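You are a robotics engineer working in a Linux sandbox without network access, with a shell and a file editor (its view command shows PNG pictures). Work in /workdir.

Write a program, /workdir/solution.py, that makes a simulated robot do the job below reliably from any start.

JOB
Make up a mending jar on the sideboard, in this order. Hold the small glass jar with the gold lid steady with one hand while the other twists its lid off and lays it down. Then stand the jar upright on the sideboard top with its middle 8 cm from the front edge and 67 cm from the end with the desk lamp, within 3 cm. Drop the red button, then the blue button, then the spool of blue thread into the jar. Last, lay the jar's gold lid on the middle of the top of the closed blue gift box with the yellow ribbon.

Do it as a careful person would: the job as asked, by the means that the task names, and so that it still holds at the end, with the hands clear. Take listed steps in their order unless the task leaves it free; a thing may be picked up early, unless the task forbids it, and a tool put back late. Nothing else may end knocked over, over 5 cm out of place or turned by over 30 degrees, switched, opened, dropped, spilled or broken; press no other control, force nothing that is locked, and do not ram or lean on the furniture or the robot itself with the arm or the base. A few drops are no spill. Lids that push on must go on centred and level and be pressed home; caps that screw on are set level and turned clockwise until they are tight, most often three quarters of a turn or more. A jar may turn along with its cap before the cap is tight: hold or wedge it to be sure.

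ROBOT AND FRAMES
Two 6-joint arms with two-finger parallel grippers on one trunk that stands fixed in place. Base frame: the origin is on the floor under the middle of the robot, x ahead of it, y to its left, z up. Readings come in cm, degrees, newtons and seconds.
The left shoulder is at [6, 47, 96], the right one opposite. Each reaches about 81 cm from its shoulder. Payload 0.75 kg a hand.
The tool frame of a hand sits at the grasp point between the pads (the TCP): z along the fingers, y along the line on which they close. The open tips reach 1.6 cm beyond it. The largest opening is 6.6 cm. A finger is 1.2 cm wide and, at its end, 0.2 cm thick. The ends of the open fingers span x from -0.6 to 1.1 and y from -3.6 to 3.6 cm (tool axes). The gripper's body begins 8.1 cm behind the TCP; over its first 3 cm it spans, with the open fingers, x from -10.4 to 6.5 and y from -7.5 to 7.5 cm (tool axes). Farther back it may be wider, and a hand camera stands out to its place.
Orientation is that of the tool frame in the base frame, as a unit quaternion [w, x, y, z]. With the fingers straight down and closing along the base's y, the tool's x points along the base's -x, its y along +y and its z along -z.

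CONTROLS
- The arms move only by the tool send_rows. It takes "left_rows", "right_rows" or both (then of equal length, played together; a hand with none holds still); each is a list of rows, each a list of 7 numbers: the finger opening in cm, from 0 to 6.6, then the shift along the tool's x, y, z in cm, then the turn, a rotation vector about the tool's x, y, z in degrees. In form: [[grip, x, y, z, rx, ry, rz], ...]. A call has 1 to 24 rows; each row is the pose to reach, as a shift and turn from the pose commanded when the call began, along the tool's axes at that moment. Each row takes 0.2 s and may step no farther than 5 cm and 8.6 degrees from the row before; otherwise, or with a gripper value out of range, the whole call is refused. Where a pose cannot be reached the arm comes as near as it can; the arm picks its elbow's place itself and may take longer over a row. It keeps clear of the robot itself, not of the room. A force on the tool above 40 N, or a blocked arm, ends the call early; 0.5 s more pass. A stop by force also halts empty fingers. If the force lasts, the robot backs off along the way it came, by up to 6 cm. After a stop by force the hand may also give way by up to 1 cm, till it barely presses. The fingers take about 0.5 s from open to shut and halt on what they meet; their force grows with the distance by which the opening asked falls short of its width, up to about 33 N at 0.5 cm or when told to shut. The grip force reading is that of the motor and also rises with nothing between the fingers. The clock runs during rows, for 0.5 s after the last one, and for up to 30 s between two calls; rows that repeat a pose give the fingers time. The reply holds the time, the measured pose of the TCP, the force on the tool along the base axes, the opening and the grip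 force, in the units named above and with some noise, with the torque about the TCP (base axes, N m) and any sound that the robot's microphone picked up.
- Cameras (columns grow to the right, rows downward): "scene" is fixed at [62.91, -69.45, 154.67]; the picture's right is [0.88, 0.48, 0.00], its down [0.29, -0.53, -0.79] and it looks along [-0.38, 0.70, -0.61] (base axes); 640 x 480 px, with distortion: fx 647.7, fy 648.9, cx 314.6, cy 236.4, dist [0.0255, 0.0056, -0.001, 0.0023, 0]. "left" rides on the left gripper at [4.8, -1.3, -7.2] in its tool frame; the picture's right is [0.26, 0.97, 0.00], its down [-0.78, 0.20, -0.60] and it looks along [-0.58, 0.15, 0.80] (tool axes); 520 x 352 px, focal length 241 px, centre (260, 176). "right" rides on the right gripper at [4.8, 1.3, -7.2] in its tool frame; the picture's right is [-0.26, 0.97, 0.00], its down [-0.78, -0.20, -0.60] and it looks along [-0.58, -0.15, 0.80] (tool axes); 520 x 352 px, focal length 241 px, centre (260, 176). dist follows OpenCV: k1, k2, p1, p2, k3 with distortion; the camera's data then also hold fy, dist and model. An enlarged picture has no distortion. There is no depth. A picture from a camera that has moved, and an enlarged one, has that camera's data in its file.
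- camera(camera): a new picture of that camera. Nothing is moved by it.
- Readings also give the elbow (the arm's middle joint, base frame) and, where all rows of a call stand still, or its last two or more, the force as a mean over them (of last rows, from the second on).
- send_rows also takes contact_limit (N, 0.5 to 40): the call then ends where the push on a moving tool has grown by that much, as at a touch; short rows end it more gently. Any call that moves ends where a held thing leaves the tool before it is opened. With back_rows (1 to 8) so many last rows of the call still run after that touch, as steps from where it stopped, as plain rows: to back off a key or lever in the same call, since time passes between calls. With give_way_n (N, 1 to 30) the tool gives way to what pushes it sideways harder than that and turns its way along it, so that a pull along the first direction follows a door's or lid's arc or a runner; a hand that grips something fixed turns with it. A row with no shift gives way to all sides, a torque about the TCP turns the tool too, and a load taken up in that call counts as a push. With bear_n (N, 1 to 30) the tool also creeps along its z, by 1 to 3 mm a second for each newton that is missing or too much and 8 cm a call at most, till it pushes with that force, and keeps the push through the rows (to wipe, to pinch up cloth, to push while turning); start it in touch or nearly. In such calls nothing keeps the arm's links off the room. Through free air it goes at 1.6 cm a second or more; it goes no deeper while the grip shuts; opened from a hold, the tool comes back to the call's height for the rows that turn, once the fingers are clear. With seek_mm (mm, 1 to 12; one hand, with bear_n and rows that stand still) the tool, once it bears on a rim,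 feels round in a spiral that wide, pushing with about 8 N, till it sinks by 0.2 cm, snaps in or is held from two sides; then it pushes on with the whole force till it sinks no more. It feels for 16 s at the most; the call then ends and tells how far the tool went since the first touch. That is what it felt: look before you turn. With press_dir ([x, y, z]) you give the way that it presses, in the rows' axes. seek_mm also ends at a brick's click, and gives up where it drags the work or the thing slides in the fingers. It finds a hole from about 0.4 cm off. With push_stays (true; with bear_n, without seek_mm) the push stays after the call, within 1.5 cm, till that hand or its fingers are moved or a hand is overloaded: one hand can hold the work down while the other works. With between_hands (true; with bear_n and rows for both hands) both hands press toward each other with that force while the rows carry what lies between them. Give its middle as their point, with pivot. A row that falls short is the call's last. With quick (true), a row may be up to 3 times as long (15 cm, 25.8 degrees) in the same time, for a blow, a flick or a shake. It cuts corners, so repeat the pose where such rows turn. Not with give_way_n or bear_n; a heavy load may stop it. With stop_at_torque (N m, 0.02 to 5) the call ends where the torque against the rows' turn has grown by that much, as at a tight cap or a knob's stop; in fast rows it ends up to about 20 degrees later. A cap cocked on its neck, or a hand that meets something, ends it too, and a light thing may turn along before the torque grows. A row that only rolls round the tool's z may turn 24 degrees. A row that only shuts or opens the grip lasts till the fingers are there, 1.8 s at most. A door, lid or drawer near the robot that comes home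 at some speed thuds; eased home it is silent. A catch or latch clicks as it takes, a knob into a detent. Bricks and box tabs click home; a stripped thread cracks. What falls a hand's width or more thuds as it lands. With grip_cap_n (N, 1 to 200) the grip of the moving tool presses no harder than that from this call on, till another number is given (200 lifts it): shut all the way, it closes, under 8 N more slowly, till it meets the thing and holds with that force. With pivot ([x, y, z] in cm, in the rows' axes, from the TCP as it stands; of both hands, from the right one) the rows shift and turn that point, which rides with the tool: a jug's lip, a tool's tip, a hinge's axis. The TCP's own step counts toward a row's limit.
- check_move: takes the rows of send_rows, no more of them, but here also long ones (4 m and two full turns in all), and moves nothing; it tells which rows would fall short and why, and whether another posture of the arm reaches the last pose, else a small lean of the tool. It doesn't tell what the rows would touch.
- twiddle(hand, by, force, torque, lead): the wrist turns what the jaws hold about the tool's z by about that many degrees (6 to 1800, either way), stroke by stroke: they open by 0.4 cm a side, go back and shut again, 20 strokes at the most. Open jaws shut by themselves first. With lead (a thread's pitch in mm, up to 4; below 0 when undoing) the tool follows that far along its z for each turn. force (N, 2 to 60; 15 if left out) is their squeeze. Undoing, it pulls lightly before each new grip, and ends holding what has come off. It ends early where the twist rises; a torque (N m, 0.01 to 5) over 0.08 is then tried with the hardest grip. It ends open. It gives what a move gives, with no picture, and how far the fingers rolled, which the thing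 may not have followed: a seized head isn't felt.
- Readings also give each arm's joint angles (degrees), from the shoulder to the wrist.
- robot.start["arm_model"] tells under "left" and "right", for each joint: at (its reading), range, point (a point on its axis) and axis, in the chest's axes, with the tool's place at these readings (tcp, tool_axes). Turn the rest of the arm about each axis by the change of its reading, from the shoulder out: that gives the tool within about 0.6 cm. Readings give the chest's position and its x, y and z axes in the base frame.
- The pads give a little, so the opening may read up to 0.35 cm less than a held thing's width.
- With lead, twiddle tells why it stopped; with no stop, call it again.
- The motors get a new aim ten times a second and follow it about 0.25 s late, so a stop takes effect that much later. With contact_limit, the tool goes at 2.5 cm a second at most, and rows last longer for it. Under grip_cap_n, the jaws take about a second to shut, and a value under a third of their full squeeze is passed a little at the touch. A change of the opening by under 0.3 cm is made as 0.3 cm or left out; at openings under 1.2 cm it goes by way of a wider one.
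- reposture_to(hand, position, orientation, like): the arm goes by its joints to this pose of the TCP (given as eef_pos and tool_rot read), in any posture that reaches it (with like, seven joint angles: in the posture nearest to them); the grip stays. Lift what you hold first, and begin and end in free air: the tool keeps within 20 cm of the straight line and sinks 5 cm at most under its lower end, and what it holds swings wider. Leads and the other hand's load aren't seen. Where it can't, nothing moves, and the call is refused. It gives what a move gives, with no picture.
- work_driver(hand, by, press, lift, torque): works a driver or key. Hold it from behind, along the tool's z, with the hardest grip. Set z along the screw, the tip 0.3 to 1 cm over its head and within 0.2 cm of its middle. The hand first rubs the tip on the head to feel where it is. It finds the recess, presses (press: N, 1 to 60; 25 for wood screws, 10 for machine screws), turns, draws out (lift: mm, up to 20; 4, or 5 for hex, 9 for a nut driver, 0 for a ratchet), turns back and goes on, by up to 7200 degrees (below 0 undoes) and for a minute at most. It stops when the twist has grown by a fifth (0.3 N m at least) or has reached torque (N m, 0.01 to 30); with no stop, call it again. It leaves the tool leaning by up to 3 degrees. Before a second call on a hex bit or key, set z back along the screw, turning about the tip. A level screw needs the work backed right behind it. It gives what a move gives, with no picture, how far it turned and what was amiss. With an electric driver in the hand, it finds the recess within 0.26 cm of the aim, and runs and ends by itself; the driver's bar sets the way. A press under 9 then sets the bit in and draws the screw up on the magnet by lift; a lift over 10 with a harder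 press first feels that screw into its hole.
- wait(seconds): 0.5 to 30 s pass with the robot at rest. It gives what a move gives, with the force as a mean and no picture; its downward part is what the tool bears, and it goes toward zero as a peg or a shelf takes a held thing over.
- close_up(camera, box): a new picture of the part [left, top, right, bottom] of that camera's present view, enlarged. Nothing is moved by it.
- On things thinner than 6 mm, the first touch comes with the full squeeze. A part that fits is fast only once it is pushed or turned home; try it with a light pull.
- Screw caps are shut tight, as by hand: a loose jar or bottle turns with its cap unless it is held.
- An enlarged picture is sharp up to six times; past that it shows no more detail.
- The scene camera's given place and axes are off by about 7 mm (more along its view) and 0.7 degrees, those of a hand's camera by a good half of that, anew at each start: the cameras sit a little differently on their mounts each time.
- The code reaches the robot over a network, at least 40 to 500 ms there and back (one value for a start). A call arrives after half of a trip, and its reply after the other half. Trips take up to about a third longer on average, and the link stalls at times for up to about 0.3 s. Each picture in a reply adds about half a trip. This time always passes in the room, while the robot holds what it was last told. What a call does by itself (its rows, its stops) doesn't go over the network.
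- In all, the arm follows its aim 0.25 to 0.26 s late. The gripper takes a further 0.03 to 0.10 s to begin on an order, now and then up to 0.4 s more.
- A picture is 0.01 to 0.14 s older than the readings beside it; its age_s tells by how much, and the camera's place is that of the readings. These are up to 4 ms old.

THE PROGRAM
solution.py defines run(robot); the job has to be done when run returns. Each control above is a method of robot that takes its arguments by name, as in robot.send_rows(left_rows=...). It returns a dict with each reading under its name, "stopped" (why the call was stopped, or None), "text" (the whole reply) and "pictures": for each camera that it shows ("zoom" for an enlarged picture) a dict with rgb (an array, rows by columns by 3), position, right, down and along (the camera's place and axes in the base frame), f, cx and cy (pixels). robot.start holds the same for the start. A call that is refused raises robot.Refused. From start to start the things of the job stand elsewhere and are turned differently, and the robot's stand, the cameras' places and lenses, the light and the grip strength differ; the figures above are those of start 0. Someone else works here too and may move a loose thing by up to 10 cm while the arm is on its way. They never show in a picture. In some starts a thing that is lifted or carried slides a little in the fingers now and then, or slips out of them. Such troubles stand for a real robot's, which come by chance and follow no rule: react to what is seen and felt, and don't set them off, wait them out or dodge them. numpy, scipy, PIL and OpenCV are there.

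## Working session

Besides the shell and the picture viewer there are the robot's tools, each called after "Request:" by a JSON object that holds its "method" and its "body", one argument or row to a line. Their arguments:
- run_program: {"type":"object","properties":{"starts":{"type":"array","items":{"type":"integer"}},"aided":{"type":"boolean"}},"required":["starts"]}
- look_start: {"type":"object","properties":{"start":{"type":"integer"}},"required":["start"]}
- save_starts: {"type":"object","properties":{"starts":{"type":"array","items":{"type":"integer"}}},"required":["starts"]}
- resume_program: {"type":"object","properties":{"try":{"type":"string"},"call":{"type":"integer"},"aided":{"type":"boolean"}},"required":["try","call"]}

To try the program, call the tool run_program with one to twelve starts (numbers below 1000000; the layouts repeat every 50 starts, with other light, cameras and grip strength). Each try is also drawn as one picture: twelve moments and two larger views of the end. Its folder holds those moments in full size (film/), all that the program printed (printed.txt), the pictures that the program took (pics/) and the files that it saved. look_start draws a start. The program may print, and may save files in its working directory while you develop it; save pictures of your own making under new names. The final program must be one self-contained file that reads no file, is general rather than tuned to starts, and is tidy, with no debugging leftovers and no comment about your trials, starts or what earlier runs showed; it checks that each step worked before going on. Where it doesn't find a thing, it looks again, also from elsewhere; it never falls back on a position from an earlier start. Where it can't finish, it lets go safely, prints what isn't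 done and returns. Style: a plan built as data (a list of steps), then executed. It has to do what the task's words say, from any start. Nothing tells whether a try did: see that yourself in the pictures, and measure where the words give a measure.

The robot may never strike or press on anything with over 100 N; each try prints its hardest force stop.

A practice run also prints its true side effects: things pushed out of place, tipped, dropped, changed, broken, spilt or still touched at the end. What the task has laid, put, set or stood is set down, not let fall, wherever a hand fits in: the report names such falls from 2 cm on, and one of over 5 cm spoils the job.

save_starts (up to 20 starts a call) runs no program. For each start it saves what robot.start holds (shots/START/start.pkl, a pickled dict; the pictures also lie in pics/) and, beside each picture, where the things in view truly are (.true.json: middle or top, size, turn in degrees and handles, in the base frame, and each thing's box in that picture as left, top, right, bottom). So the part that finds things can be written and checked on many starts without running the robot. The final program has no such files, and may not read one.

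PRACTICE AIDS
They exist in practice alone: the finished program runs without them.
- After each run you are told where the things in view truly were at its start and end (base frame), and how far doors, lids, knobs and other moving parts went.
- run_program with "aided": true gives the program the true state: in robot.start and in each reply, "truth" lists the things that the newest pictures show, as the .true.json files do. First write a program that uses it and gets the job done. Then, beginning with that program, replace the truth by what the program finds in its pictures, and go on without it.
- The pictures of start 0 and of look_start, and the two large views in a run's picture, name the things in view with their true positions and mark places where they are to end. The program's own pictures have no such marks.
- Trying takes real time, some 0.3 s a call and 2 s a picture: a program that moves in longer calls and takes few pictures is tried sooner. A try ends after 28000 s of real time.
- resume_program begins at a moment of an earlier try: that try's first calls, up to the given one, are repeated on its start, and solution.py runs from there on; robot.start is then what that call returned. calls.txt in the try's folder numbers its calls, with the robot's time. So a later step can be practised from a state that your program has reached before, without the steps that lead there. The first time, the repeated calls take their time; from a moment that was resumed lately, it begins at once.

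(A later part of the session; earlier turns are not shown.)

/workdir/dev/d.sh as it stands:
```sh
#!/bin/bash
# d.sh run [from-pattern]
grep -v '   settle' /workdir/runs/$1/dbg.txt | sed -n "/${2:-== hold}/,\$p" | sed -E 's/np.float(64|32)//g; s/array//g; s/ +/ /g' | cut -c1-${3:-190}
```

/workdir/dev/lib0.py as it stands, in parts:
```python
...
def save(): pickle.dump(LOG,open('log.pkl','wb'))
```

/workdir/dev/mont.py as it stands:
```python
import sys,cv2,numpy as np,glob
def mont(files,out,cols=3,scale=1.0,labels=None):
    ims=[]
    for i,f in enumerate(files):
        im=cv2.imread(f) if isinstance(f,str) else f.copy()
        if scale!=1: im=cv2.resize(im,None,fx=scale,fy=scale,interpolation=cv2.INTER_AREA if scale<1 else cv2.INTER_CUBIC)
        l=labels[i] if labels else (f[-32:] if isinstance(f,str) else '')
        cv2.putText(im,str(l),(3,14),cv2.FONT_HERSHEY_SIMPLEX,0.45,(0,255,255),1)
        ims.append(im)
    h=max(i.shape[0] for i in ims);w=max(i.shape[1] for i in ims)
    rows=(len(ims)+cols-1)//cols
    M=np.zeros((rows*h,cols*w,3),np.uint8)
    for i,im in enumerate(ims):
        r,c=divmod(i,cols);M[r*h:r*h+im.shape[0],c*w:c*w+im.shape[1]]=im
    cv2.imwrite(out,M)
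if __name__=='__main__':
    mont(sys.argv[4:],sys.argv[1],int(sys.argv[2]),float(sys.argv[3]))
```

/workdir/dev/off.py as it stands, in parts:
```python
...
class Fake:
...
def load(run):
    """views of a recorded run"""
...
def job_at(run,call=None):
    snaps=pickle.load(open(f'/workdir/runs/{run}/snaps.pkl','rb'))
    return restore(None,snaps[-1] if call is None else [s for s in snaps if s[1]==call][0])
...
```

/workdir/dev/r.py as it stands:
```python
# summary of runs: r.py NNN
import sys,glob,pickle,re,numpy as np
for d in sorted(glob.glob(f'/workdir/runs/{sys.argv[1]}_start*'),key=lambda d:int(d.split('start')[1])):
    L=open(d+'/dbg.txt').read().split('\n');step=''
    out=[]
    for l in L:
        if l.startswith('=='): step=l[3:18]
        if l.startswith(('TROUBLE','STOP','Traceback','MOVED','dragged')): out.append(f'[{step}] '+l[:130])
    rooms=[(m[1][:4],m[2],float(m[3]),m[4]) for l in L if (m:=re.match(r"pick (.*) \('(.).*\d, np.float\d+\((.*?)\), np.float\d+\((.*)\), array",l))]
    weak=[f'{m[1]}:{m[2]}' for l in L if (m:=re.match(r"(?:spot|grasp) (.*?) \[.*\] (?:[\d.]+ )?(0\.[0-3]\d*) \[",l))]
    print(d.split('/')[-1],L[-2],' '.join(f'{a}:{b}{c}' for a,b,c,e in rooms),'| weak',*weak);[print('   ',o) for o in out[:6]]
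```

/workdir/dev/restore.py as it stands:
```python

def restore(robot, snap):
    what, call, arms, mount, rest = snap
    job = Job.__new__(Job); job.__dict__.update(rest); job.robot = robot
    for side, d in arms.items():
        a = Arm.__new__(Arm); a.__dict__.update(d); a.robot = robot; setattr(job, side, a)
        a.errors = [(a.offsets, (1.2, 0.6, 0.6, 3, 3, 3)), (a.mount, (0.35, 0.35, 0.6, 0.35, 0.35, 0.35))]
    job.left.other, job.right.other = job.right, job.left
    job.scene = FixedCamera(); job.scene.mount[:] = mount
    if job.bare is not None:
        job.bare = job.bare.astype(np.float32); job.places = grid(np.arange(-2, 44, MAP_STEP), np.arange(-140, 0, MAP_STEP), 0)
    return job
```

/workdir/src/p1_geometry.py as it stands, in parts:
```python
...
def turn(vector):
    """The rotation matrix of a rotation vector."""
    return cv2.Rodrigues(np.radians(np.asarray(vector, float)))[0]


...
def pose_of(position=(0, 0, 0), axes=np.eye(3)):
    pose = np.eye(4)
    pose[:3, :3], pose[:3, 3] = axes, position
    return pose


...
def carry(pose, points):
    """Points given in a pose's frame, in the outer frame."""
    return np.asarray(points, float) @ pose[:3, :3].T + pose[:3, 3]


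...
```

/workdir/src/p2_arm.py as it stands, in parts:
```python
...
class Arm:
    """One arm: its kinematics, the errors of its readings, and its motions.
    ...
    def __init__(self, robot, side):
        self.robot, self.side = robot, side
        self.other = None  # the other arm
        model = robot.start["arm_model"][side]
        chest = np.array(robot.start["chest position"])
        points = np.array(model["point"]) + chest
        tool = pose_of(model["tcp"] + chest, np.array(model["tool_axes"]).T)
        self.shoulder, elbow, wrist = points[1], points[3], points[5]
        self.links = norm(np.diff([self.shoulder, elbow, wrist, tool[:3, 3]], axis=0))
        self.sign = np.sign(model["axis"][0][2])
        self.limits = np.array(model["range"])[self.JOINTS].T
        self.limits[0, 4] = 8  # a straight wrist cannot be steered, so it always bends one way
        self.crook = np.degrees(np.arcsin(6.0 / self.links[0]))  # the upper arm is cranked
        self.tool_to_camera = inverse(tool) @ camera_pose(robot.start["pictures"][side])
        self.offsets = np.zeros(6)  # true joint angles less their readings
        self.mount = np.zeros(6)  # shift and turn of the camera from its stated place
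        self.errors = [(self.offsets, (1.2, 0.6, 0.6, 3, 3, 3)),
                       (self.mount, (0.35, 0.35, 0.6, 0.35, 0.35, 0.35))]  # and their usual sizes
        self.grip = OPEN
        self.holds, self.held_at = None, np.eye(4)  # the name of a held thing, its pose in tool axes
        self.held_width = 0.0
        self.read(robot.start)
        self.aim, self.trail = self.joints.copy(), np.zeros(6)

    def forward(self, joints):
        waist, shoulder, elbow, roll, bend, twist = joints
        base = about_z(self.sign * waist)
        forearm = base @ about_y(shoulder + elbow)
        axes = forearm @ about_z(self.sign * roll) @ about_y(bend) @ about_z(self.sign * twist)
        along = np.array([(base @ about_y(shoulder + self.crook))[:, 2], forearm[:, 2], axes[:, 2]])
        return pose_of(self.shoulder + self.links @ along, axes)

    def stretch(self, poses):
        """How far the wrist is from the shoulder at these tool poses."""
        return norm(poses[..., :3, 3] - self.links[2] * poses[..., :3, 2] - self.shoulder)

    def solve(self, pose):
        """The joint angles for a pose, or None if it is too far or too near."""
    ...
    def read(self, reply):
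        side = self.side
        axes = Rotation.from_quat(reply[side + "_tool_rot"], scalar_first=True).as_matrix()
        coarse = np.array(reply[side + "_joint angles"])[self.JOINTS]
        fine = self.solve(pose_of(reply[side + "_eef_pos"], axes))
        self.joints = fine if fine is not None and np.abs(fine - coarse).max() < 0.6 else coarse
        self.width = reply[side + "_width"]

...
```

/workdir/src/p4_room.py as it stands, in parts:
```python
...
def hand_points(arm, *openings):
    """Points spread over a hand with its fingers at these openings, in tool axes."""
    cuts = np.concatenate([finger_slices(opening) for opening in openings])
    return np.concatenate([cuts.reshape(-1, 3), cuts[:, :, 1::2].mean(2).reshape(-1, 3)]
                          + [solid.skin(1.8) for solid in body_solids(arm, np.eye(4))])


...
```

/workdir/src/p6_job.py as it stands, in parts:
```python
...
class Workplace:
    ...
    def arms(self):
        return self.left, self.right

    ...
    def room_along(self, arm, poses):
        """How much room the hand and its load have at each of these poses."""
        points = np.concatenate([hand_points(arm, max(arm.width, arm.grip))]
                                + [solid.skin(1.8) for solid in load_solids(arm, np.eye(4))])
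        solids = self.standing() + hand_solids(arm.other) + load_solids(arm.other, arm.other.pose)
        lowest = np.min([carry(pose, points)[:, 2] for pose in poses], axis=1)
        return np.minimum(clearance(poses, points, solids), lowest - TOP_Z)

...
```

```bash
cd /workdir && python3 dev/r.py 024; dev/d.sh 024_start79 | head -60
```

```text
024_start67 cpu 41 calls 258 clos:l1.7 jar:r1.3 red :r2.1 blue:r1.6 spoo:r5.0 lid:r1.6 lid:l1.7 | weak
024_start69 cpu 52 calls 303 clos:l1.8 jar:r1.2 red :r1.8 blue:r1.6 spoo:l1.8 lid:r2.1 lid:l1.6 | weak
    [lay the lid dow] STOP 80 send_rows stopped in row 3 (left hand): the force on the tool passed its limit at 40 N (the readings are from after the st
    [lay the lid dow] TROUBLE the left hand was stopped on its way 80
    [lay the lid dow] STOP 82 send_rows stopped in row 4 (left hand): the force on the tool passed its limit at 40 N (the readings are from after the st
    [lay the lid dow] TROUBLE the left hand was stopped on its way 82
    [drop the blue b] dragged [ 0.34 -6.03  0.57] [ 0.41 -6.44  0.  ] 1.5777520003646028 [-0.05  0.47 -0.88]
024_start70 cpu 37 calls 235 clos:l1.5 jar:r1.3 red :r1.6 blue:r1.4 spoo:r1.6 lid:r2.2 | weak
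024_start71 cpu 49 calls 278 clos:l1.6 jar:r1.4 red :l1.9 blue:r1.3 spoo:r2.2 lid:r1.8 lid:l1.6 | weak
024_start74 cpu 39 calls 281 clos:l1.6 jar:r1.5 red :r1.1 blue:l2.1 spoo:r3.3 lid:r1.7 lid:l1.8 | weak
024_start75 cpu 261 calls 131 clos:l1.8 jar:r1.1 | weak closed jar:0.38
    [drop the red bu] TROUBLE no hand can get at the red button 130
    [drop the red bu] TROUBLE no hand can get at the red button 130
    [drop the red bu] TROUBLE no hand can get at the red button 130
    [drop the red bu] TROUBLE no hand can get at the red button 130
    [drop the red bu] TROUBLE no hand can get at the red button 130
024_start78 cpu 39 calls 284 clos:l1.6 jar:r1.3 red :r3.2 blue:r1.2 spoo:r1.7 lid:r1.9 lid:l1.7 | weak spool:0.38 jar:0.35
024_start79 cpu 17 calls 97 clos:l1.5 | weak closed jar:0.0 closed jar:0.02
    [twist its lid o] STOP 72 send_rows stopped in row 9 (right hand): the arm was blocked (hand on the other arm); the commanded pose is now the measur
    [twist its lid o] STOP 75 send_rows stopped in row 4 (right hand): the force on the tool passed its limit at 40 N (the readings are from after the s
    [twist its lid o] TROUBLE the lid is still on 75
    [twist its lid o] STOP 76 send_rows stopped in row 11 (right hand): the force on the tool passed its limit at 40 N (the readings are from after the 
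    [twist its lid o] TROUBLE the right hand was stopped on its way 76
    [twist its lid o] TROUBLE the right hand finds no free way 80
== hold the jar steady 42
pick closed jar ('left', ([44.27, 8.28, 94.57]), (85.0), 6.6, (1.5), (1.12), ([-1. , 0. , 0.09]))
travel left [37.29 8.28 95.18] 1 1.3 3.0 [ 74. 30. 108. -99. 75. -42.]
spot closed jar [44.66 8.35 92.09] [-0.08 0.06 -0.1 ] 0.57 [([45.0, 8.0], 92.3, 0)]
spot closed jar [44.65 8.34 92.08] [-0.01 -0.01 -0.01] 0.8 [([45.0, 8.0], 92.3, 0)]
width 5.5 [ 0.06 -0. -0.07]
lift [0. 0. 2.] [0.03 0. 0. 0. ]
grasp closed jar [ 0. -0. -0.] 0.0 0.0 [44.49 8.5 94.34] [([44.8, 8.1], 92.3, 1)]
release closed jar (([ 40.14, -12.12, 93.3 ]), (1.7), (0.42), ([-0.86, 0.5 , 0.09]))
travel left [ 40.14 -12.12 93.3 ] 5 0.2 1.2 [ 71. 49. 73. -117. 46. -50.]
grasp closed jar [-0.03 -0. 0. ] 0.3 0.02 [ 40.27 -12.19 90.77] [([40.5, -12.6], 88.6, 0)]
== twist its lid off 61
travel right [ 40.33 -12.34 102.84] 1 1.1 2.8 [ 45. 27. 58. 0. 95. 145.]
spot closed jar [ 40.35 -12.33 88.5 ] [-0.1 -0.08 -2.27] 0.8 [([40.6, -12.5], 88.5, 0)]
spot closed jar [ 40.41 -12.24 88.49] [-0.04 0.01 -2.24] 0.73 [([40.6, -12.5], 88.4, 0)]
STOP 72 send_rows stopped in row 9 (right hand): the arm was blocked (hand on the other arm); the commanded pose is now the measured one
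STOP 75 send_rows stopped in row 4 (right hand): the force on the tool passed its limit at 40 N (the readings are from after the stop) (hand on the other arm); the commanded pose is now the 
TROUBLE the lid is still on 75
== twist its lid off 75
travel right [ 39.54 -12.16 108.11] 3 -0.1 0.0 [ 48. 30. 42. -5. 109. 147.]
STOP 76 send_rows stopped in row 11 (right hand): the force on the tool passed its limit at 40 N (the readings are from after the stop) (hand on the other arm); the commanded pose is now the
TROUBLE the right hand was stopped on its way 76
== twist its lid off 76
travel right [ 39.33 -11.25 111.66] 0 0 -1 None
lift [-1.39 -0.8 2. ] [0.53 0.44 0.37 0.47]
TROUBLE the right hand finds no free way 80
== twist its lid off 80
travel right [ 37.85 -11.72 113.45] 0 0 -1 None
lift [-1.39 -0.8 2. ] [0.51 0.42 0.37 0.44]
STOP 81 send_rows stopped in row 4 (right hand): the force on the tool passed its limit at 40 N (the readings are from after the stop) (hand on the other arm); the commanded pose is now the 
TROUBLE the right hand finds no free way 84
== twist its lid off 84
travel right [ 36.35 -12.13 115.28] 0 0 -1 None
lift [-1.39 -0.8 2. ] [0.49 0.41 0.33 0.44]
STOP 85 send_rows stopped in row 4 (right hand): the force on the tool passed its limit at 40 N (the readings are from after the stop) (hand on the other arm); the commanded pose is now the 
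TROUBLE the right hand finds no free way 88
travel right [ 16.33 -32.26 114. ] 5 0.0 0.0 [ 55. -31. 103. -0. 108. 0.]
STOP 89 send_rows stopped in row 4 (right hand): the force on the tool passed its limit at 40 N (the readings are from after the stop) (hand on the other arm); the commanded pose is now the 
release closed jar (([44.28, 8.26, 94.6 ]), (1.6), (3.37), ([-1. , 0. , 0.09]))
travel right [ 16.33 -32.26 114. ] 6 -0.2 0.0 [ 55. -31. 103. -0. 108. 0.]
STOP 90 send_rows stopped in row 6 (right hand): the force on the tool passed its limit at 40 N (the readings are from after the stop) (hand on the other arm); the commanded pose is now the 
travel right [ 16.33 -32.26 114. ] 5 -0.3 0.0 [ 55. -31. 103. -0. 108. 0.]
STOP 91 send_rows stopped in row 5 (right hand): the force on the tool passed its limit at 40 N (the readings are from after the stop) (hand on the other arm); the commanded pose is now the 
release closed jar (([44.28, 8.26, 94.6 ]), (1.6), (3.38), ([-1. , 0. , 0.09]))
travel right [ 16.33 -32.26 114. ] 4 -1.5 -0.4 [ 55. -31. 103. -0. 108. 0.]
lift [-0. -4.5 2. ] [0.73 0.61 0.05 0. ]
STOP 92 send_rows stopped in row 5 (right hand): the force on the tool passed its limit at 40 N (the readings are from after the stop) (hand on the other arm); the commanded pose is now the 
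STOP 93 send_rows stopped in row 5 (right hand): the force on the tool passed its limit at 40 N (the readings are from after the stop) (hand on the other arm); the commanded pose is now the 
STOP 94 send_rows stopped in row 5 (right hand): the force on the tool passed its limit at 40 N (the readings are from after the stop) (hand on the other arm); the commanded pose is now the 
STOP 95 send_rows stopped in row 5 (right hand): the force on the tool passed its limit at 40 N (the readings are from after the stop) (hand on the other arm); the commanded pose is now the 
STOP 96 send_rows stopped in row 6 (right hand): the force on the tool passed its limit at 40 N (the readings are from after the stop) (hand on the other arm); the commanded pose is now the 
STOP 97 send_rows stopped in row 5 (right hand): the force on the tool passed its limit at 40 N (the readings are from after the stop) (hand on the other arm); the commanded pose is now the 
cpu 17 calls 97
```

View /workdir/runs/024_start79/film.png

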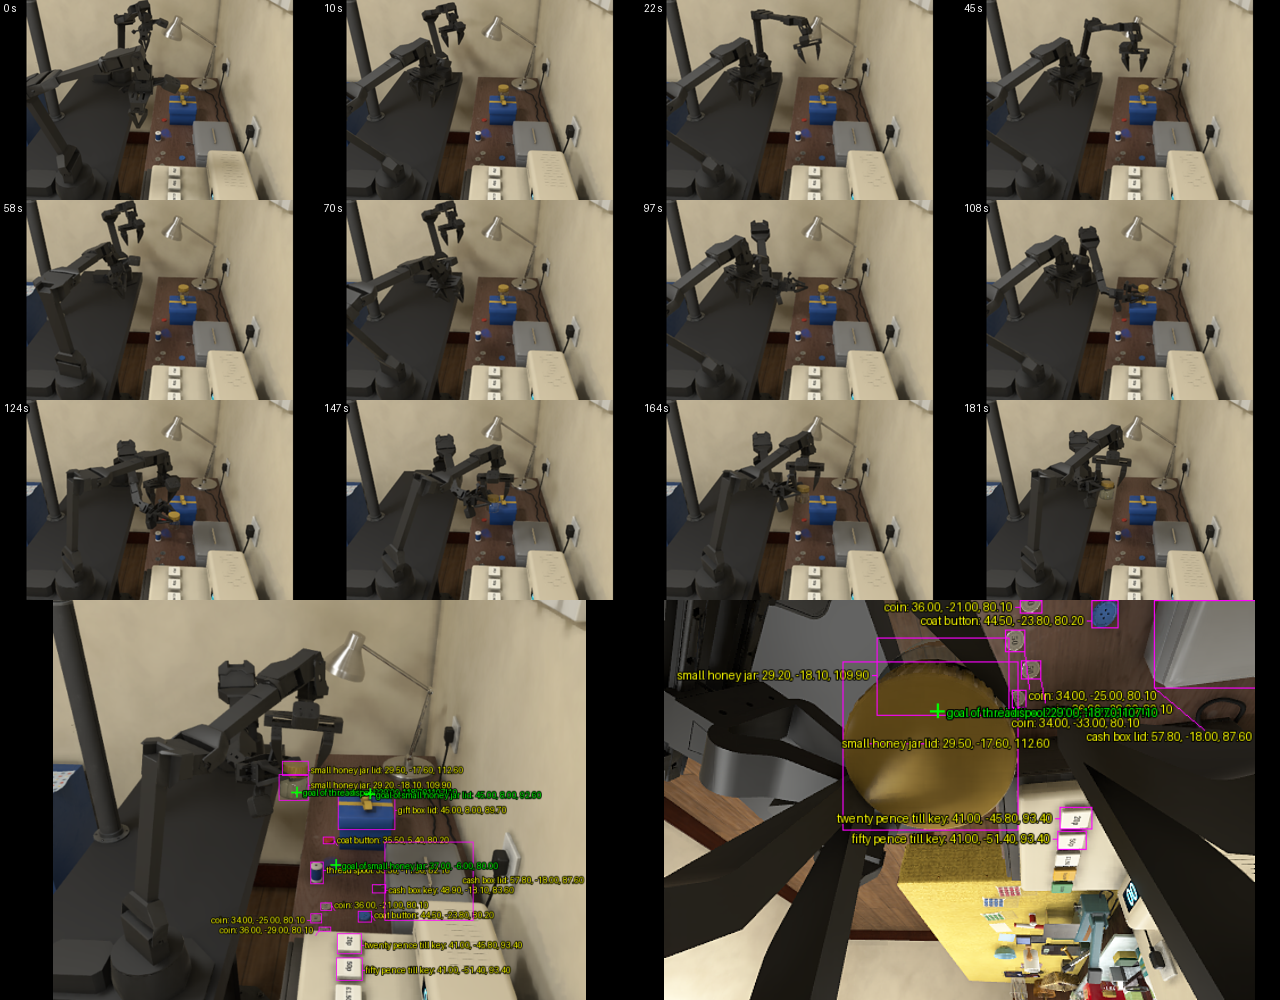

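```bash
cd /workdir && cat dev/off.py dev/mv.py && python3 - <<'E'
import pickle,numpy as np
from PIL import Image
start,log=pickle.load(open('runs/024_start79/rec.pkl','rb'))
ims=[]
for i,(n,kw,r) in enumerate(log[42:76],43):
    tr=[(t['centre'],t['tilt']) for t in r.get('truth') or [] if t['name']=='small honey jar']
    print(i,n,round(r.get('time_s',0),1),r.get('left_eef_pos'),r.get('left_width'),r.get('left_gripper_force'),r.get('left_force'),tr if r.get('pictures') else '', list(r.get('pictures') or {}))
    if n=='camera': ims.append(Image.fromarray(list(r['pictures'].values())[0]['rgb']).resize((520,352)))
W=Image.new('RGB',(520*3,352*((len(ims)+2)//3)))
for k,im in enumerate(ims): W.paste(im,(520*(k%3),352*(k//3)))
W.save('pics/m.png')
E
```

```text
# offline harness
import sys,pickle,glob,json,os,time
sys.path.insert(0,'/workdir/dev'); from mont import mont; from truth import *
for f in sorted(glob.glob('/workdir/src/p*.py')): exec(compile(open(f).read(),f,'exec'))
np.set_printoptions(precision=2,suppress=True,linewidth=200)
class Fake:
    def __init__(s,st): s.start=st
def start_of(s): return pickle.load(open(f'/workdir/shots/{s}/start.pkl','rb'))
def draw(view,outs=(),pts=(),k=1.):
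    im=cv2.resize(view.rgb[...,::-1],None,fx=k,fy=k,interpolation=cv2.INTER_CUBIC).copy()
    for o in outs:
        for u in o.pixels: cv2.circle(im,tuple(int(v) for v in (u*k-.5)*16),12,(0,255,0),-1,cv2.LINE_AA,4)
    for U in pts:
        for u in np.clip(U,-1e3,3e3): cv2.circle(im,tuple(int(v) for v in (u*k-.5)*16),12,(255,0,255),-1,cv2.LINE_AA,4)
    return im
def D(*a): print(*a)
def load(run):
    """views of a recorded run"""
    st,log=pickle.load(open(f'/workdir/runs/{run}/rec.pkl','rb'));rb=Fake(st)
    own={'left':Arm(rb,'left'),'right':Arm(rb,'right'),'scene':FixedCamera()}
    views=[View(st['pictures'][c],own[c]) for c in own]
    for v in views: v.call=0;v.truth=st.get('truth')
    for i,(n,kw,r) in enumerate(log):
        if 'left_eef_pos' in r: own['left'].read(r);own['right'].read(r)
        for k,p in (r.get('pictures') or {}).items():
            v=View(p,own[kw['camera']]);v.call=i+1;v.truth=r.get('truth');views.append(v)
    return own,views,log
def TRUTH(n): return ''

def SNAP(*a): return ''
exec(open('/workdir/dev/restore.py').read())
def job_at(run,call=None):
    snaps=pickle.load(open(f'/workdir/runs/{run}/snaps.pkl','rb'))
    return restore(None,snaps[-1] if call is None else [s for s in snaps if s[1]==call][0])
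def views_of(run):
    """job (last snapshot) and all views of a run, calibrated; view.call = call number"""
    job=job_at(run);st,log=pickle.load(open(f'/workdir/runs/{run}/rec.pkl','rb'));own={'left':job.left,'right':job.right,'scene':job.scene};views=[]
    for i,(n,kw,r) in enumerate(log):
        if 'left_eef_pos' in r: job.left.read(r);job.right.read(r)
        for k,p in (r.get('pictures') or {}).items():
            v=View(p,own[kw['camera']]);v.call=i+1;v.truth=r.get('truth');views.append(v)
    return job,views
# mv.py RUN [name]: when did a thing move (truth at pictures)
import sys,pickle,numpy as np
st,log=pickle.load(open(f'/workdir/runs/{sys.argv[1]}/rec.pkl','rb'));name=sys.argv[2] if len(sys.argv)>2 else 'gift box'
steps=[(s[1],s[0]) for s in pickle.load(open(f'/workdir/runs/{sys.argv[1]}/snaps.pkl','rb'))]
last=None;lc=0;out=[]
for i,(n,kw,r) in enumerate(log):
    T=[t for t in r.get('truth') or [] if t['name']==name] if r.get('pictures') else []
    if T:
        c=(T[0]['centre'],T[0].get('turn',T[0].get('yaw')))
        if c!=last and last: out.append(f"{lc}-{i+1} [{[s for k,s in steps if k<=i][-1][:14]}] {c}")
        last=c;lc=i+1
print(sys.argv[1],'; '.join(out))
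43 send_rows 96.9 [34.82, 12.31, 96.87] 6.6 0.1 [-1.4, -1.9, 5.0]  []
44 send_rows 98.5 [38.04, 9.08, 94.04] 6.6 0.2 [-1.6, -2.7, 4.5]  []
45 send_rows 99.4 [37.8, 9.09, 94.43] 6.6 0.0 [4.0, -14.0, -8.8]  []
46 wait 100.7 [37.77, 9.1, 94.47] 6.6 0.0 [4.7, -13.2, -9.0]  []
47 camera 0 None None None None [([45.0, 8.0, 95.5], 0)] ['left']
48 camera 0 None None None None [([45.0, 8.0, 95.5], 0)] ['scene']
49 send_rows 103.3 [41.98, 9.16, 94.68] 6.6 0.1 [-6.7, 11.0, 5.3]  []
50 wait 104.6 [42.07, 9.11, 94.71] 6.6 0.0 [-5.7, 10.5, 4.9]  []
51 camera 0 None None None None [([45.0, 8.0, 95.5], 0)] ['left']
52 send_rows 106.6 [44.59, 9.11, 94.14] 6.6 0.0 [-6.7, 9.9, 4.1]  []
53 send_rows 107.6 [44.67, 9.15, 94.17] 6.6 0.2 [5.7, -12.4, -5.2]  []
54 send_rows 109.0 [44.69, 9.18, 94.17] 5.5 33.2 [3.9, -9.8, -1.6]  []
55 send_rows 110.5 [44.77, 9.15, 95.63] 5.5 32.7 [0.1, -1.1, -10.5]  []
56 send_rows 111.5 [44.63, 9.1, 96.48] 5.61 0.0 [8.7, -12.8, -7.7]  []
57 wait 112.7 [44.58, 9.24, 96.53] 4.98 32.8 [4.0, -7.6, -8.9]  []
58 camera 0 None None None None [([44.8, 8.1, 95.5], 1)] ['left']
59 send_rows 117.0 [40.83, -11.46, 93.25] 4.98 32.6 [-3.5, 9.6, 3.7]  []
60 wait 118.2 [40.85, -11.46, 93.23] 4.98 32.8 [-3.8, 8.3, 5.0]  []
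61 camera 0 None None None None [([40.5, -12.6, 91.9], 0)] ['left']
62 send_rows 124.5 [40.93, -11.45, 93.14] 4.98 33.0 [-2.7, 5.8, 4.6]  []
63 send_rows 126.8 [40.94, -11.45, 93.1] 4.98 32.4 [-1.9, 6.0, 3.1]  []
64 send_rows 128.1 [40.93, -11.42, 93.07] 4.98 33.0 [-1.7, 5.9, 2.9]  []
65 wait 129.3 [40.94, -11.42, 93.06] 4.98 33.0 [-2.0, 5.5, 3.1]  []
66 camera 0 None None None None [([40.6, -12.5, 91.7], 0)] ['right']
67 send_rows 131.3 [40.95, -11.41, 93.03] 4.98 32.9 [-1.6, 4.1, 3.2]  []
68 wait 132.7 [40.93, -11.42, 93.02] 4.98 33.0 [-0.5, 5.6, 1.9]  []
69 camera 0 None None None None [([40.6, -12.5, 91.7], 0)] ['right']
70 send_rows 134.7 [40.94, -11.41, 92.99] 4.98 33.1 [-0.7, 4.4, 2.4]  []
71 send_rows 136.6 [40.96, -11.4, 92.9] 4.98 32.4 [-1.8, 3.6, 1.8]  []
72 send_rows 139.1 [40.96, -11.32, 92.94] 4.98 32.7 [-0.1, 0.6, -0.6]  []
73 send_rows 140.5 [40.4, -11.7, 92.88] 4.99 32.7 [-2.3, -0.1, -1.8]  []
74 send_rows 142.1 [40.37, -11.91, 94.64] 4.99 32.7 [-3.1, 2.1, 7.3]  []
75 send_rows 143.9 [40.45, -12.08, 98.49] 4.95 33.7 [0.3, 0.0, 0.0]  []
76 send_rows 146.9 [40.31, -12.02, 102.12] 5.54 33.2 [0.6, 0.6, -1.3]  []
```

View /workdir/pics/m.png

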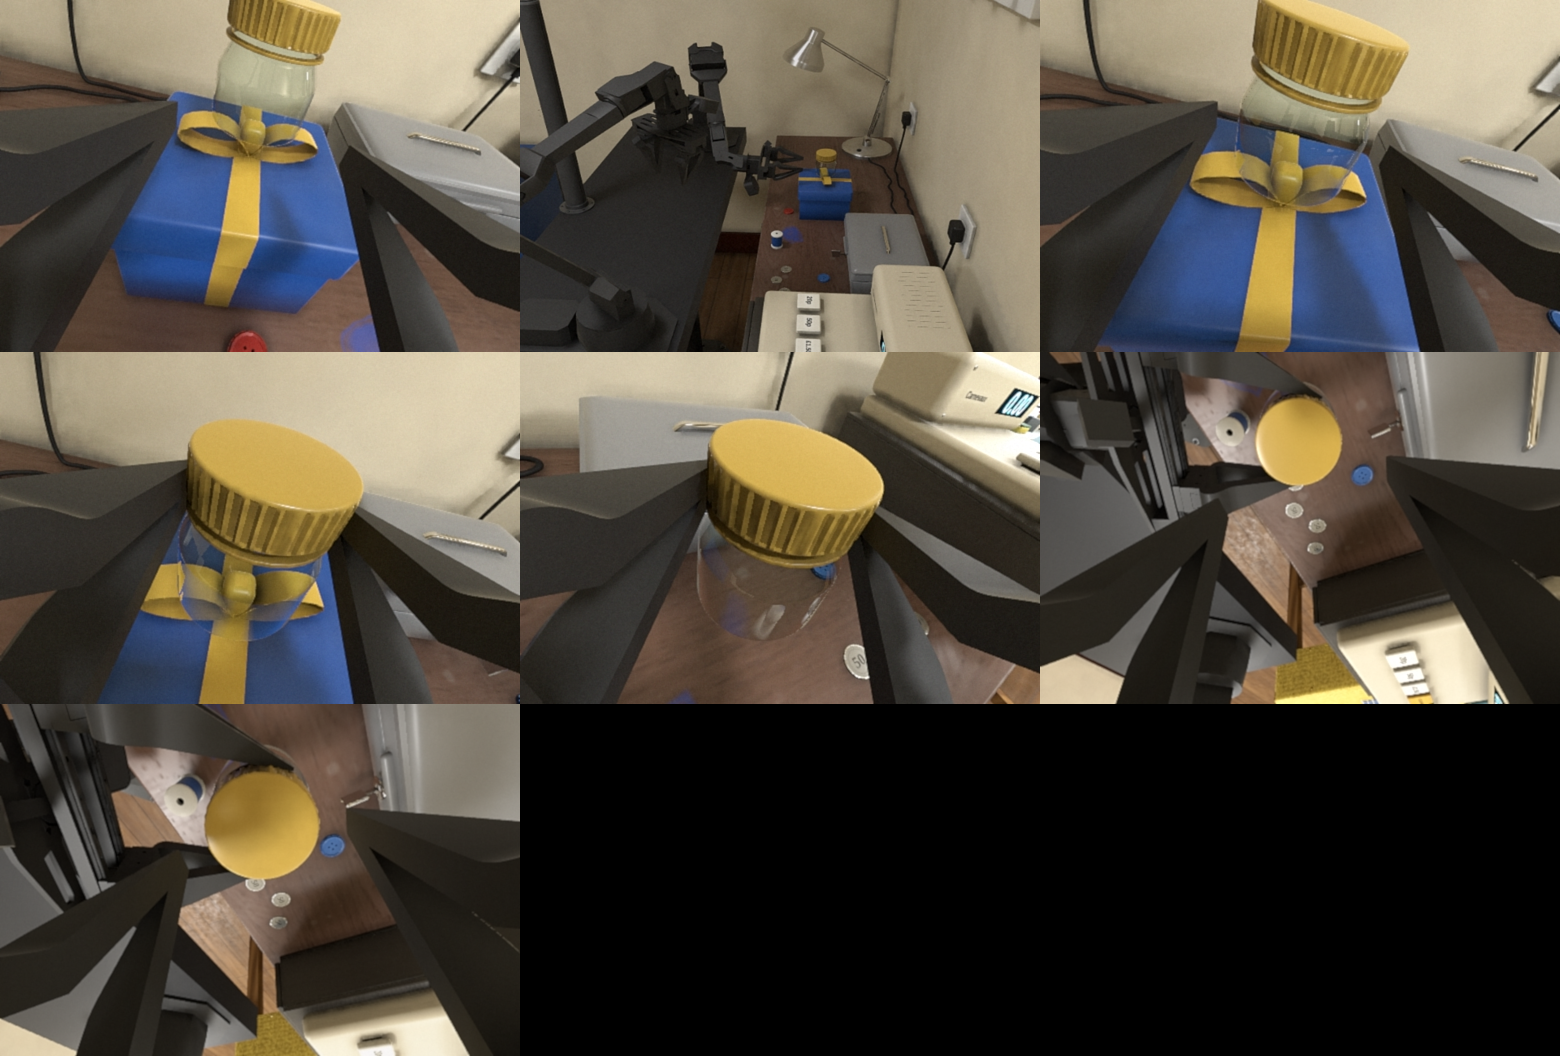

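```bash
cd /workdir && dev/d.sh 024_start69 '== twist' 260 | sed -n 1,22p; echo; dev/d.sh 024_start67 '== lay the lid on' 220; python3 dev/mv.py 024_start67 'small honey jar lid'; cat dev/plot.py
```

```text
== twist its lid off 62
travel right [ 45.52 -17.16 103.11] 1 1.2 2.9 [ 37. 28. 55. -0. 96. 145.]
spot closed jar [ 45.93 -17.31 91.26] [ 0.34 -0.13 0.07] 0.8 [([45.8, -17.7], 91.1, 1)]
spot closed jar [ 45.91 -17.33 91.18] [ 0.34 -0.15 0.03] 0.95 [([45.8, -17.7], 91.1, 1)]
apart 1.6306642202993515 -0.05812689444368857
grasp lid [ 0.04 -0.05 -0.05] 1.0 0.65 [ 45.81 -17.62 100.49] [([45.8, -17.9], 100.5, 1)]
== lay the lid down 78
release jar (([41.36, 1.33, 95.27]), (2.6), (1.14), ([-0.34, 0.94, 0.09]))
travel left [41.36 1.33 95.27] 48 -1.0 0.0 [ 43. 28. 110. 144. 49. 23.]
STOP 80 send_rows stopped in row 3 (left hand): the force on the tool passed its limit at 40 N (the readings are from after the stop); the commanded pose is now the measured one
TROUBLE the left hand was stopped on its way 80
== lay the lid down 80
release jar (([41.36, 1.33, 95.27]), (2.6), (1.14), ([-0.34, 0.94, 0.09]))
travel left [41.36 1.33 95.27] 30 0.0 0.3 [ 43. 28. 110. 144. 49. 23.]
STOP 82 send_rows stopped in row 4 (left hand): the force on the tool passed its limit at 40 N (the readings are from after the stop); the commanded pose is now the measured one
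TROUBLE the left hand was stopped on its way 82
== lay the lid down 82
release jar (([41.36, 1.33, 95.27]), (2.6), (1.14), ([-0.34, 0.94, 0.09]))
travel left [41.36 1.33 95.27] 17 0.0 0.0 [ 43. 28. 110. 144. 49. 23.]
release lid (([ 46.61, -20.11, 81.69]), (1.8), (0.96), ([0.02, 0.01, 1. ]))
travel right [ 46.61 -20.11 83.69] 1 0.2 1.2 [34. 35. 81. -0. 65. -8.]
grasp lid [0.02 0.01 0.11] 0.4 0.73 [ 46.74 -20.09 81.82] [([47.0, -20.4], 81.8, 1)]

== lay the lid on the gift box 201
pick lid ('right', ([ 48.1 , -24.21, 81.63]), (40.0), 6.6, (1.6), (1.12), ([-0.37, 0.53, 0.77]))
travel right [ 45.51 -20.53 86.99] 1 1.1 2.8 [ 49. 36. 82. -40. 77. -61.]
spot lid [ 48.35 -24.65 80. ] [-0.08 0.04 0. ] 0.9 [([48.9, -24.4], 80.0, 0)]
spot lid [ 48.36 -24.64 80. ] [0.01 0.01 0. ] 0.98 [([48.9, -24.4], 80.0, 0)]
width 5.0 [ 0.05 0.02 -0.07]
lift [0. 0. 2.] [0. 0. 0. 0.]
grasp lid [0.1 0.03 0.06] 1.0 0.75 [ 48.24 -24.87 81.73] [([48.8, -24.6], 81.8, 1)]
release lid (([38.94, 7.22, 81.61]), (1.5), (0.53), ([-0.61, -0.16, 0.78]))
travel right [38.94 7.22 83.61] 47 -0.3 0.3 [ 68. 51. 60. -41. 50. -105.]
grasp lid [-0.02 -0. -0.02] 1.0 0.73 [39.6 7.49 82.36] [([39.9, 7.7], 82.4, 1)]
 touch 0.35 [ 0.03 -0.1 -0.05]
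spot lid [39.48 7.3 80. ] [-0.17 0.01 0. ] 1.0 [([39.8, 7.5], 80.0, 0)]
pick lid ('left', ([39.52, 7.29, 82.04]), (20.0), 6.6, (1.7), (0.61), ([-0.34, 0.06, 0.94]))
travel right [ 16.33 -32.26 114.01] 1 1.3 3.0 [ 55. -31. 103. 0. 108. 0.]
travel left [37.16 7.71 88.61] 1 1.8 3.5 [ 57. 25. 91. -19. 52. 57.]
spot lid [39.47 7.34 80. ] [-0.02 0.04 0. ] 0.98 [([39.8, 7.5], 80.0, 0)]
spot lid [39.45 7.37 80. ] [-0.01 0.04 0. ] 1.0 [([39.8, 7.5], 80.0, 0)]
width 5.0 [-0.01 0.02 -0.14]
lift [-0.35 0.61 2. ] [0. 0. 0. 0.]
grasp lid [-0.04 0. 0.03] 0.1 0.78 [39.02 8.07 81.79] [([39.4, 8.2], 81.8, 1)]
release lid (([49.88, 12.72, 94.3 ]), (1.7), (0.34), ([-0.16, 0.3 , 0.94]))
travel left [49.88 12.72 96.3 ] 21 -0.0 0.8 [ 35. 29. 69. 10. 64. -29.]
grasp lid [ 0.53 0.21 -0.88] 6.9 0.43 [49.59 13.56 95.09] [([50.1, 12.8], 94.5, 1)]
 touch 0.35 [ 0.02 -0.24 -0.01]
spot lid [49.98 11.68 91.99] [ 0.09 -0.77 -0.31] 0.65 [([50.3, 11.7], 91.5, 5)]
== draw the hands clear 256
travel left [ 16.33 32.26 114.01] 1 2.5 4.2 [ 55. -31. 103. 0. 108. -0.]

cpu 41 calls 258
024_start67 51-57 [hold the jar s] ([50.0, 13.0, 100.3], -90.0); 57-61 [hold the jar s] ([42.7, -13.5, 97.3], -80.0); 61-66 [twist its lid ] ([42.7, -13.4, 97.0], -80.0); 66-69 [twist its lid ] ([42.7, -13.4, 96.9], -80.0); 69-79 [twist its lid ] ([42.8, -13.7, 101.1], -150.0); 79-83 [lay the lid do] ([48.8, -24.3, 82.9], 50.0); 84-92 [lay the lid do] ([48.9, -24.4, 80.8], 51.0); 209-214 [lay the lid on] ([48.8, -24.6, 82.7], 50.0); 214-218 [lay the lid on] ([39.9, 7.7, 83.3], 121.0); 219-227 [lay the lid on] ([39.8, 7.5, 80.8], 119.0); 237-243 [lay the lid on] ([39.4, 8.2, 82.7], 120.0); 243-246 [lay the lid on] ([50.1, 12.8, 95.3], 69.0); 247-256 [lay the lid on] ([50.3, 11.7, 92.6], 68.0)
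# top view map of a job: plot(job, marks) -> image
def plot(job,marks=(),k=9):
    x0,x1,y0,y1=20,70,-45,40
    im=np.full(((x1-x0)*k,(y1-y0)*k,3),255,np.uint8)
    px=lambda p:(int((y1-p[1])*k),int((x1-p[0])*k))
    P=carry(job.things['corner'],job.places.reshape(-1,3))
    for p,b in zip(P[::1],job.bare.ravel()[::1]):
        if b>0.5: cv2.circle(im,px(p),2,(200,220,235),-1)
    sol=job.standing()
    for a in job.arms: sol=sol+hand_solids(a)+load_solids(a,a.pose)
    for s in sol:
        pts=s.skin(5) if s.round else carry(s.frame,block(s.low,s.high))
        cv2.polylines(im,[cv2.convexHull(np.array([px(p) for p in pts]))],True,(0,0,0),1)
    for p,c in marks: cv2.circle(im,px(p),3,c,-1)
    return im
```

```bash
cd /workdir && python3 - <<'E'
import pickle,numpy as np
start,log=pickle.load(open('runs/024_start69/rec.pkl','rb'))
for i,(n,kw,r) in enumerate(log[76:85],77):
    print(i,n,[k for k in kw],len(kw.get('left_rows',[])),r.get('left_eef_pos'),r.get('left_joint angles'),r.get('left_force'),r.get('right_eef_pos'), (r.get('stopped') or '')[:300])
E
python3 dev/mont.py pics/m.png 2 1 $(ls runs/024_start67/pics/*left.png | tail -3) $(ls runs/024_start67/pics/*scene.png | tail -1)
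```

```text
77 wait ['seconds'] 0 [46.34, -16.47, 93.58] [50.7, 59.5, 0.0, 51.2, 116.9, 30.4, 56.7] [-2.1, 2.9, 0.8] [45.82, -18.07, 102.4] 
78 camera ['camera'] 0 None None None None 
79 send_rows ['right_rows'] 0 [46.33, -16.45, 93.54] [50.7, 59.6, 0.0, 51.2, 116.9, 30.4, 56.7] [-1.9, 3.1, 1.1] [45.85, -18.05, 105.44] 
80 send_rows ['left_rows'] 19 [46.09, -14.92, 91.12] [49.9, 57.9, 0.0, 57.3, 117.3, 31.4, 55.5] [-14.6, 20.5, 4.6] [45.78, -18.08, 105.49] stopped in row 3 (left hand): the force on the tool passed its limit at 40 N (the readings are from after the stop); the commanded pose is now the measured one
81 send_rows ['right_rows'] 0 [46.08, -14.99, 91.05] [50.0, 58.1, 0.0, 57.0, 117.1, 31.3, 55.5] [-12.9, 17.7, 5.3] [44.19, -19.27, 108.77] 
82 send_rows ['left_rows'] 17 [45.49, -13.49, 89.78] [49.4, 55.5, 0.0, 63.0, 116.5, 31.7, 56.2] [-13.9, 17.9, 5.5] [44.17, -19.29, 108.85] stopped in row 4 (left hand): the force on the tool passed its limit at 40 N (the readings are from after the stop); the commanded pose is now the measured one
83 send_rows ['right_rows'] 0 [45.55, -13.54, 89.72] [49.4, 55.7, 0.0, 62.8, 116.8, 31.7, 55.9] [-12.5, 16.3, 6.1] [42.61, -20.42, 110.64] 
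84 send_rows ['left_rows'] 20 [41.89, 1.68, 94.37] [43.3, 28.6, 0.0, 110.5, 145.1, 47.3, 22.7] [1.7, -3.6, 5.7] [42.54, -20.48, 110.71] 
85 send_rows ['left_rows'] 1 [42.04, 1.8, 94.44] [43.2, 28.6, 0.0, 110.6, 145.6, 47.4, 22.1] [8.9, -8.3, -10.4] [42.53, -20.49, 110.72] 
```

View /workdir/pics/m.png

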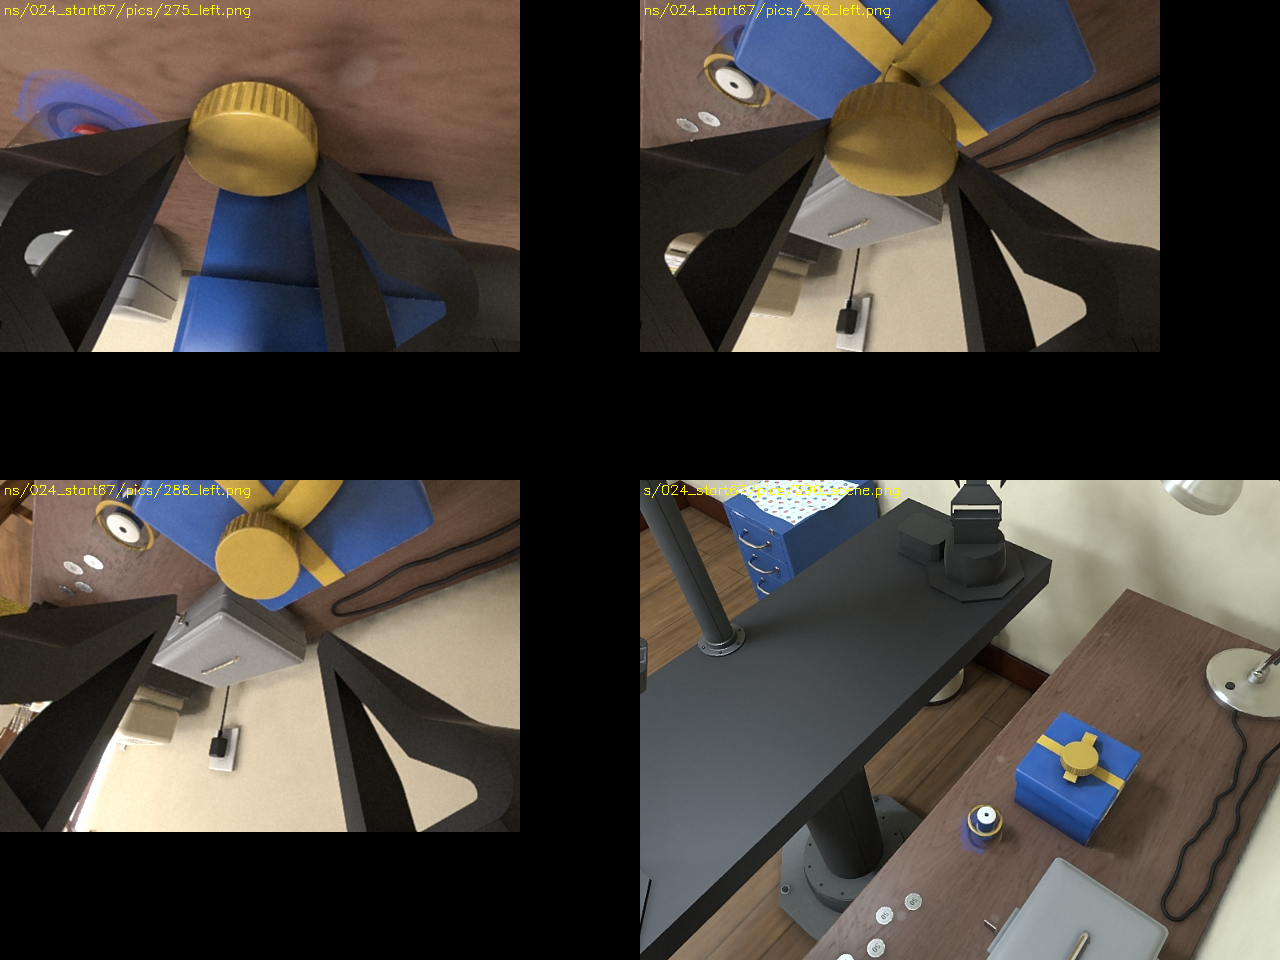

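```bash
cd /workdir && cat > /tmp/a.py <<'E'
exec(open('/workdir/dev/off.py').read())
job=job_at('024_start69',78)
start,log=pickle.load(open('runs/024_start69/rec.pkl','rb'))
L=job.left
print(L.pose, L.offsets, L.aim, L.joints)
n,kw,r=log[79]
o=L.forward(L.aim)
for row in kw['left_rows']:
    p=o@pose_of(row[1:4],turn(row[4:]));j=L.solve(p)
    t=L.forward(j-(L.aim-L.true_joints))
    print(p[:3,3],j,L.stretch(p).round(1),job.room_along(L,[t]), carry(t,hand_points(L,5.5))[:,2].min().round(1))
print(r['text'])
E
python3 /tmp/a.py; ls runs/024_start69/film
```

```text
[[  0.01  -0.99   0.17  45.41]
 [ -0.09  -0.17  -0.98 -16.79]
 [  1.    -0.01  -0.09  93.38]
 [  0.     0.     0.     1.  ]] [ 0.21  0.32 -0.21 -1.89  1.88  0.99] [ 50.63  59.1   51.61 116.87  30.64  56.8 ] [ 50.67  59.51  51.14 116.43  30.33  57.08]
[ 46.16 -14.8   97.04] [ 49.76  52.87  58.32 118.57  31.92  54.49] 55.6 [-0.3] 85.8
[ 45.88 -13.45  98.32] [ 49.08  48.91  63.48 119.47  33.04  53.08] 54.4 [-0.12] 87.1
[ 45.59 -12.09  99.6 ] [ 48.36  45.2   68.03 119.79  34.    52.32] 53.3 [-0.39] 88.4
[ 45.29 -10.75 100.86] [ 47.61  41.68  72.08 119.52  34.85  52.07] 52.3 [-0.53] 89.7
[ 45.    -9.4  102.15] [ 46.83  38.29  75.73 119.06  35.6   52.38] 51.3 [-0.16] 91.0
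[ 44.71  -8.06 103.44] [ 46.01  35.03  79.02 118.31  36.27  52.89] 50.3 [0.54] 92.3
[ 44.43  -6.72 104.73] [ 45.15  31.86  81.99 117.29  36.88  53.72] 49.4 [1.84] 93.6
[ 44.14  -5.38 106.02] [ 44.26  28.78  84.68 116.04  37.45  54.84] 48.6 [1.14] 94.9
[ 43.85  -4.05 107.32] [ 43.33  25.78  87.1  114.58  37.99  56.22] 47.8 [2.33] 96.2
[ 43.44  -2.4  107.15] [ 43.19  22.44  92.78 119.49  36.78  51.39] 45.9 [3.95] 96.1
[ 42.9   -0.77 107.01] [ 43.07  19.27  98.06 124.23  36.05  46.9 ] 44.0 [5.] 96.1
[ 42.36   0.85 106.88] [ 42.96  16.23 102.99 128.94  35.47  42.59] 42.2 [5.] 96.0
[ 41.82   2.46 106.76] [ 42.87  13.29 107.62 133.61  34.99  38.43] 40.4 [5.] 96.0
[ 42.     2.21 103.29] [ 42.87  16.95 108.71 136.29  37.27  35.04] 40.0 [4.46] 92.8
[ 42.     2.22 101.6 ] [ 42.87  18.83 109.62 138.65  39.27  31.97] 39.6 [3.32] 91.2
[42.    2.22 99.92] [ 42.87  20.84 110.36 140.72  41.3   29.19] 39.3 [2.61] 89.5
[42.    2.23 98.24] [ 42.87  22.97 110.92 142.53  43.35  26.68] 39.1 [2.58] 87.8
[42.01  2.23 96.56] [ 42.87  25.21 111.3  144.12  45.4   24.4 ] 39.0 [2.59] 86.1
[42.01  2.23 94.89] [ 42.87  27.54 111.51 145.51  47.42  22.33] 38.9 [2.78] 84.5
time_s: 144.5
left_eef_pos: [46.09, -14.92, 91.12]
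left_tool_rot: [0.415, 0.595, -0.47, 0.504]
left_force: [-14.6, 20.5, 4.6]
left_ft_torque: [-0.22, 0.02, -0.27]
left_width: 5.4
left_gripper_force: 32.3
left_joint angles: [49.9, 57.9, 0.0, 57.3, 117.3, 31.4, 55.5]
left_elbow: [24.42, 25.11, 106.9]
right_eef_pos: [45.78, -18.08, 105.49]
right_tool_rot: [-0.007, 1.0, 0.018, -0.003]
right_force: [-15.5, -11.3, -9.9]
right_ft_torque: [0.29, -0.26, -0.02]
right_width: 4.98
right_gripper_force: 31.1
right_joint angles: [35.7, 29.0, 0.0, 49.2, 0.9, 101.5, -146.2]
right_elbow: [22.11, -35.51, 119.29]
left joints allow a turn about the tool's z of: [230.0, -120.0]
chest position: [0.0, 0.02, 95.99]
chest axes: [[1.0, 0.0, 0.0], [0.0, 1.0, 0.0], [0.0, 0.0, 1.0]]
stops so far: 1, the hardest at 40 N
stopped in row 3 (left hand): the force on the tool passed its limit at 40 N (the readings are from after the stop); the commanded pose is now the measured one
00_0s.png
01_20s.png
02_52s.png
03_94s.png
04_117s.png
05_148s.png
06_192s.png
07_221s.png
08_274s.png
09_319s.png
10_402s.png
11_439s.png
```

```bash
cd /workdir && cat > /tmp/a.py <<'E'
exec(open('/workdir/dev/off.py').read())
import glob
rows=[]
for d in sorted(glob.glob('runs/0(19|2)*'.replace('0(19|2)','02'))):
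    try: st,log=pickle.load(open(d+'/rec.pkl','rb'))
    except Exception: continue
    if 'arm_model' not in st: continue
    rb=Fake(st);arms={s:Arm(rb,s) for s in ('left','right')}
    cmd={s:a.forward(a.joints) for s,a in arms.items()}
    for i,(n,kw,r) in enumerate(log):
        if n!='send_rows': continue
        s='left' if 'left_rows' in kw else 'right';a=arms[s]
        P=[cmd[s]@pose_of(row[1:4],turn(row[4:])) for row in kw[s+'_rows']]
        J=[a.solve(p) for p in [cmd[s]]+P]
        a.read(r)
        cmd[s]=a.forward(a.joints) if 'commanded pose is now' in r['text'] else P[-1]
        if any(j is None for j in J): continue
        J=np.array(J);v=np.diff(J,axis=0);acc=np.diff(np.r_[np.zeros((1,6)),v,np.zeros((1,6))],axis=0)
        amp=1/np.sin(np.radians(J[:-1,2]-a.crook)/2)
        k=np.argmax(np.abs(v[:,2])*amp)
        rows.append((np.abs(v[k,2])*amp[k],J[k,2],v[k,1],v[k,2],k,d[5:],i+1,s,bool(r['stopped'])))
rows.sort(key=lambda r:-r[0])
for r in rows[:28]: print(*[round(x,1) if isinstance(x,float) else x for x in r])
print(len(rows), np.percentile([r[0] for r in rows],[50,90,97,99]))
E
python3 /tmp/a.py
```

```text
Traceback (most recent call last):
  File "/tmp/a.py", line 8, in <module>
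    rb=Fake(st);arms={s:Arm(rb,s) for s in ('left','right')}
                        ~~~^^^^^^
  File "/workdir/src/p2_arm.py", line 35, in __init__
    self.tool_to_camera = inverse(tool) @ camera_pose(robot.start["pictures"][side])
                                                      ~~~~~~~~~~~~~~~~~~~~~~~^^^^^^
KeyError: 'left'
```

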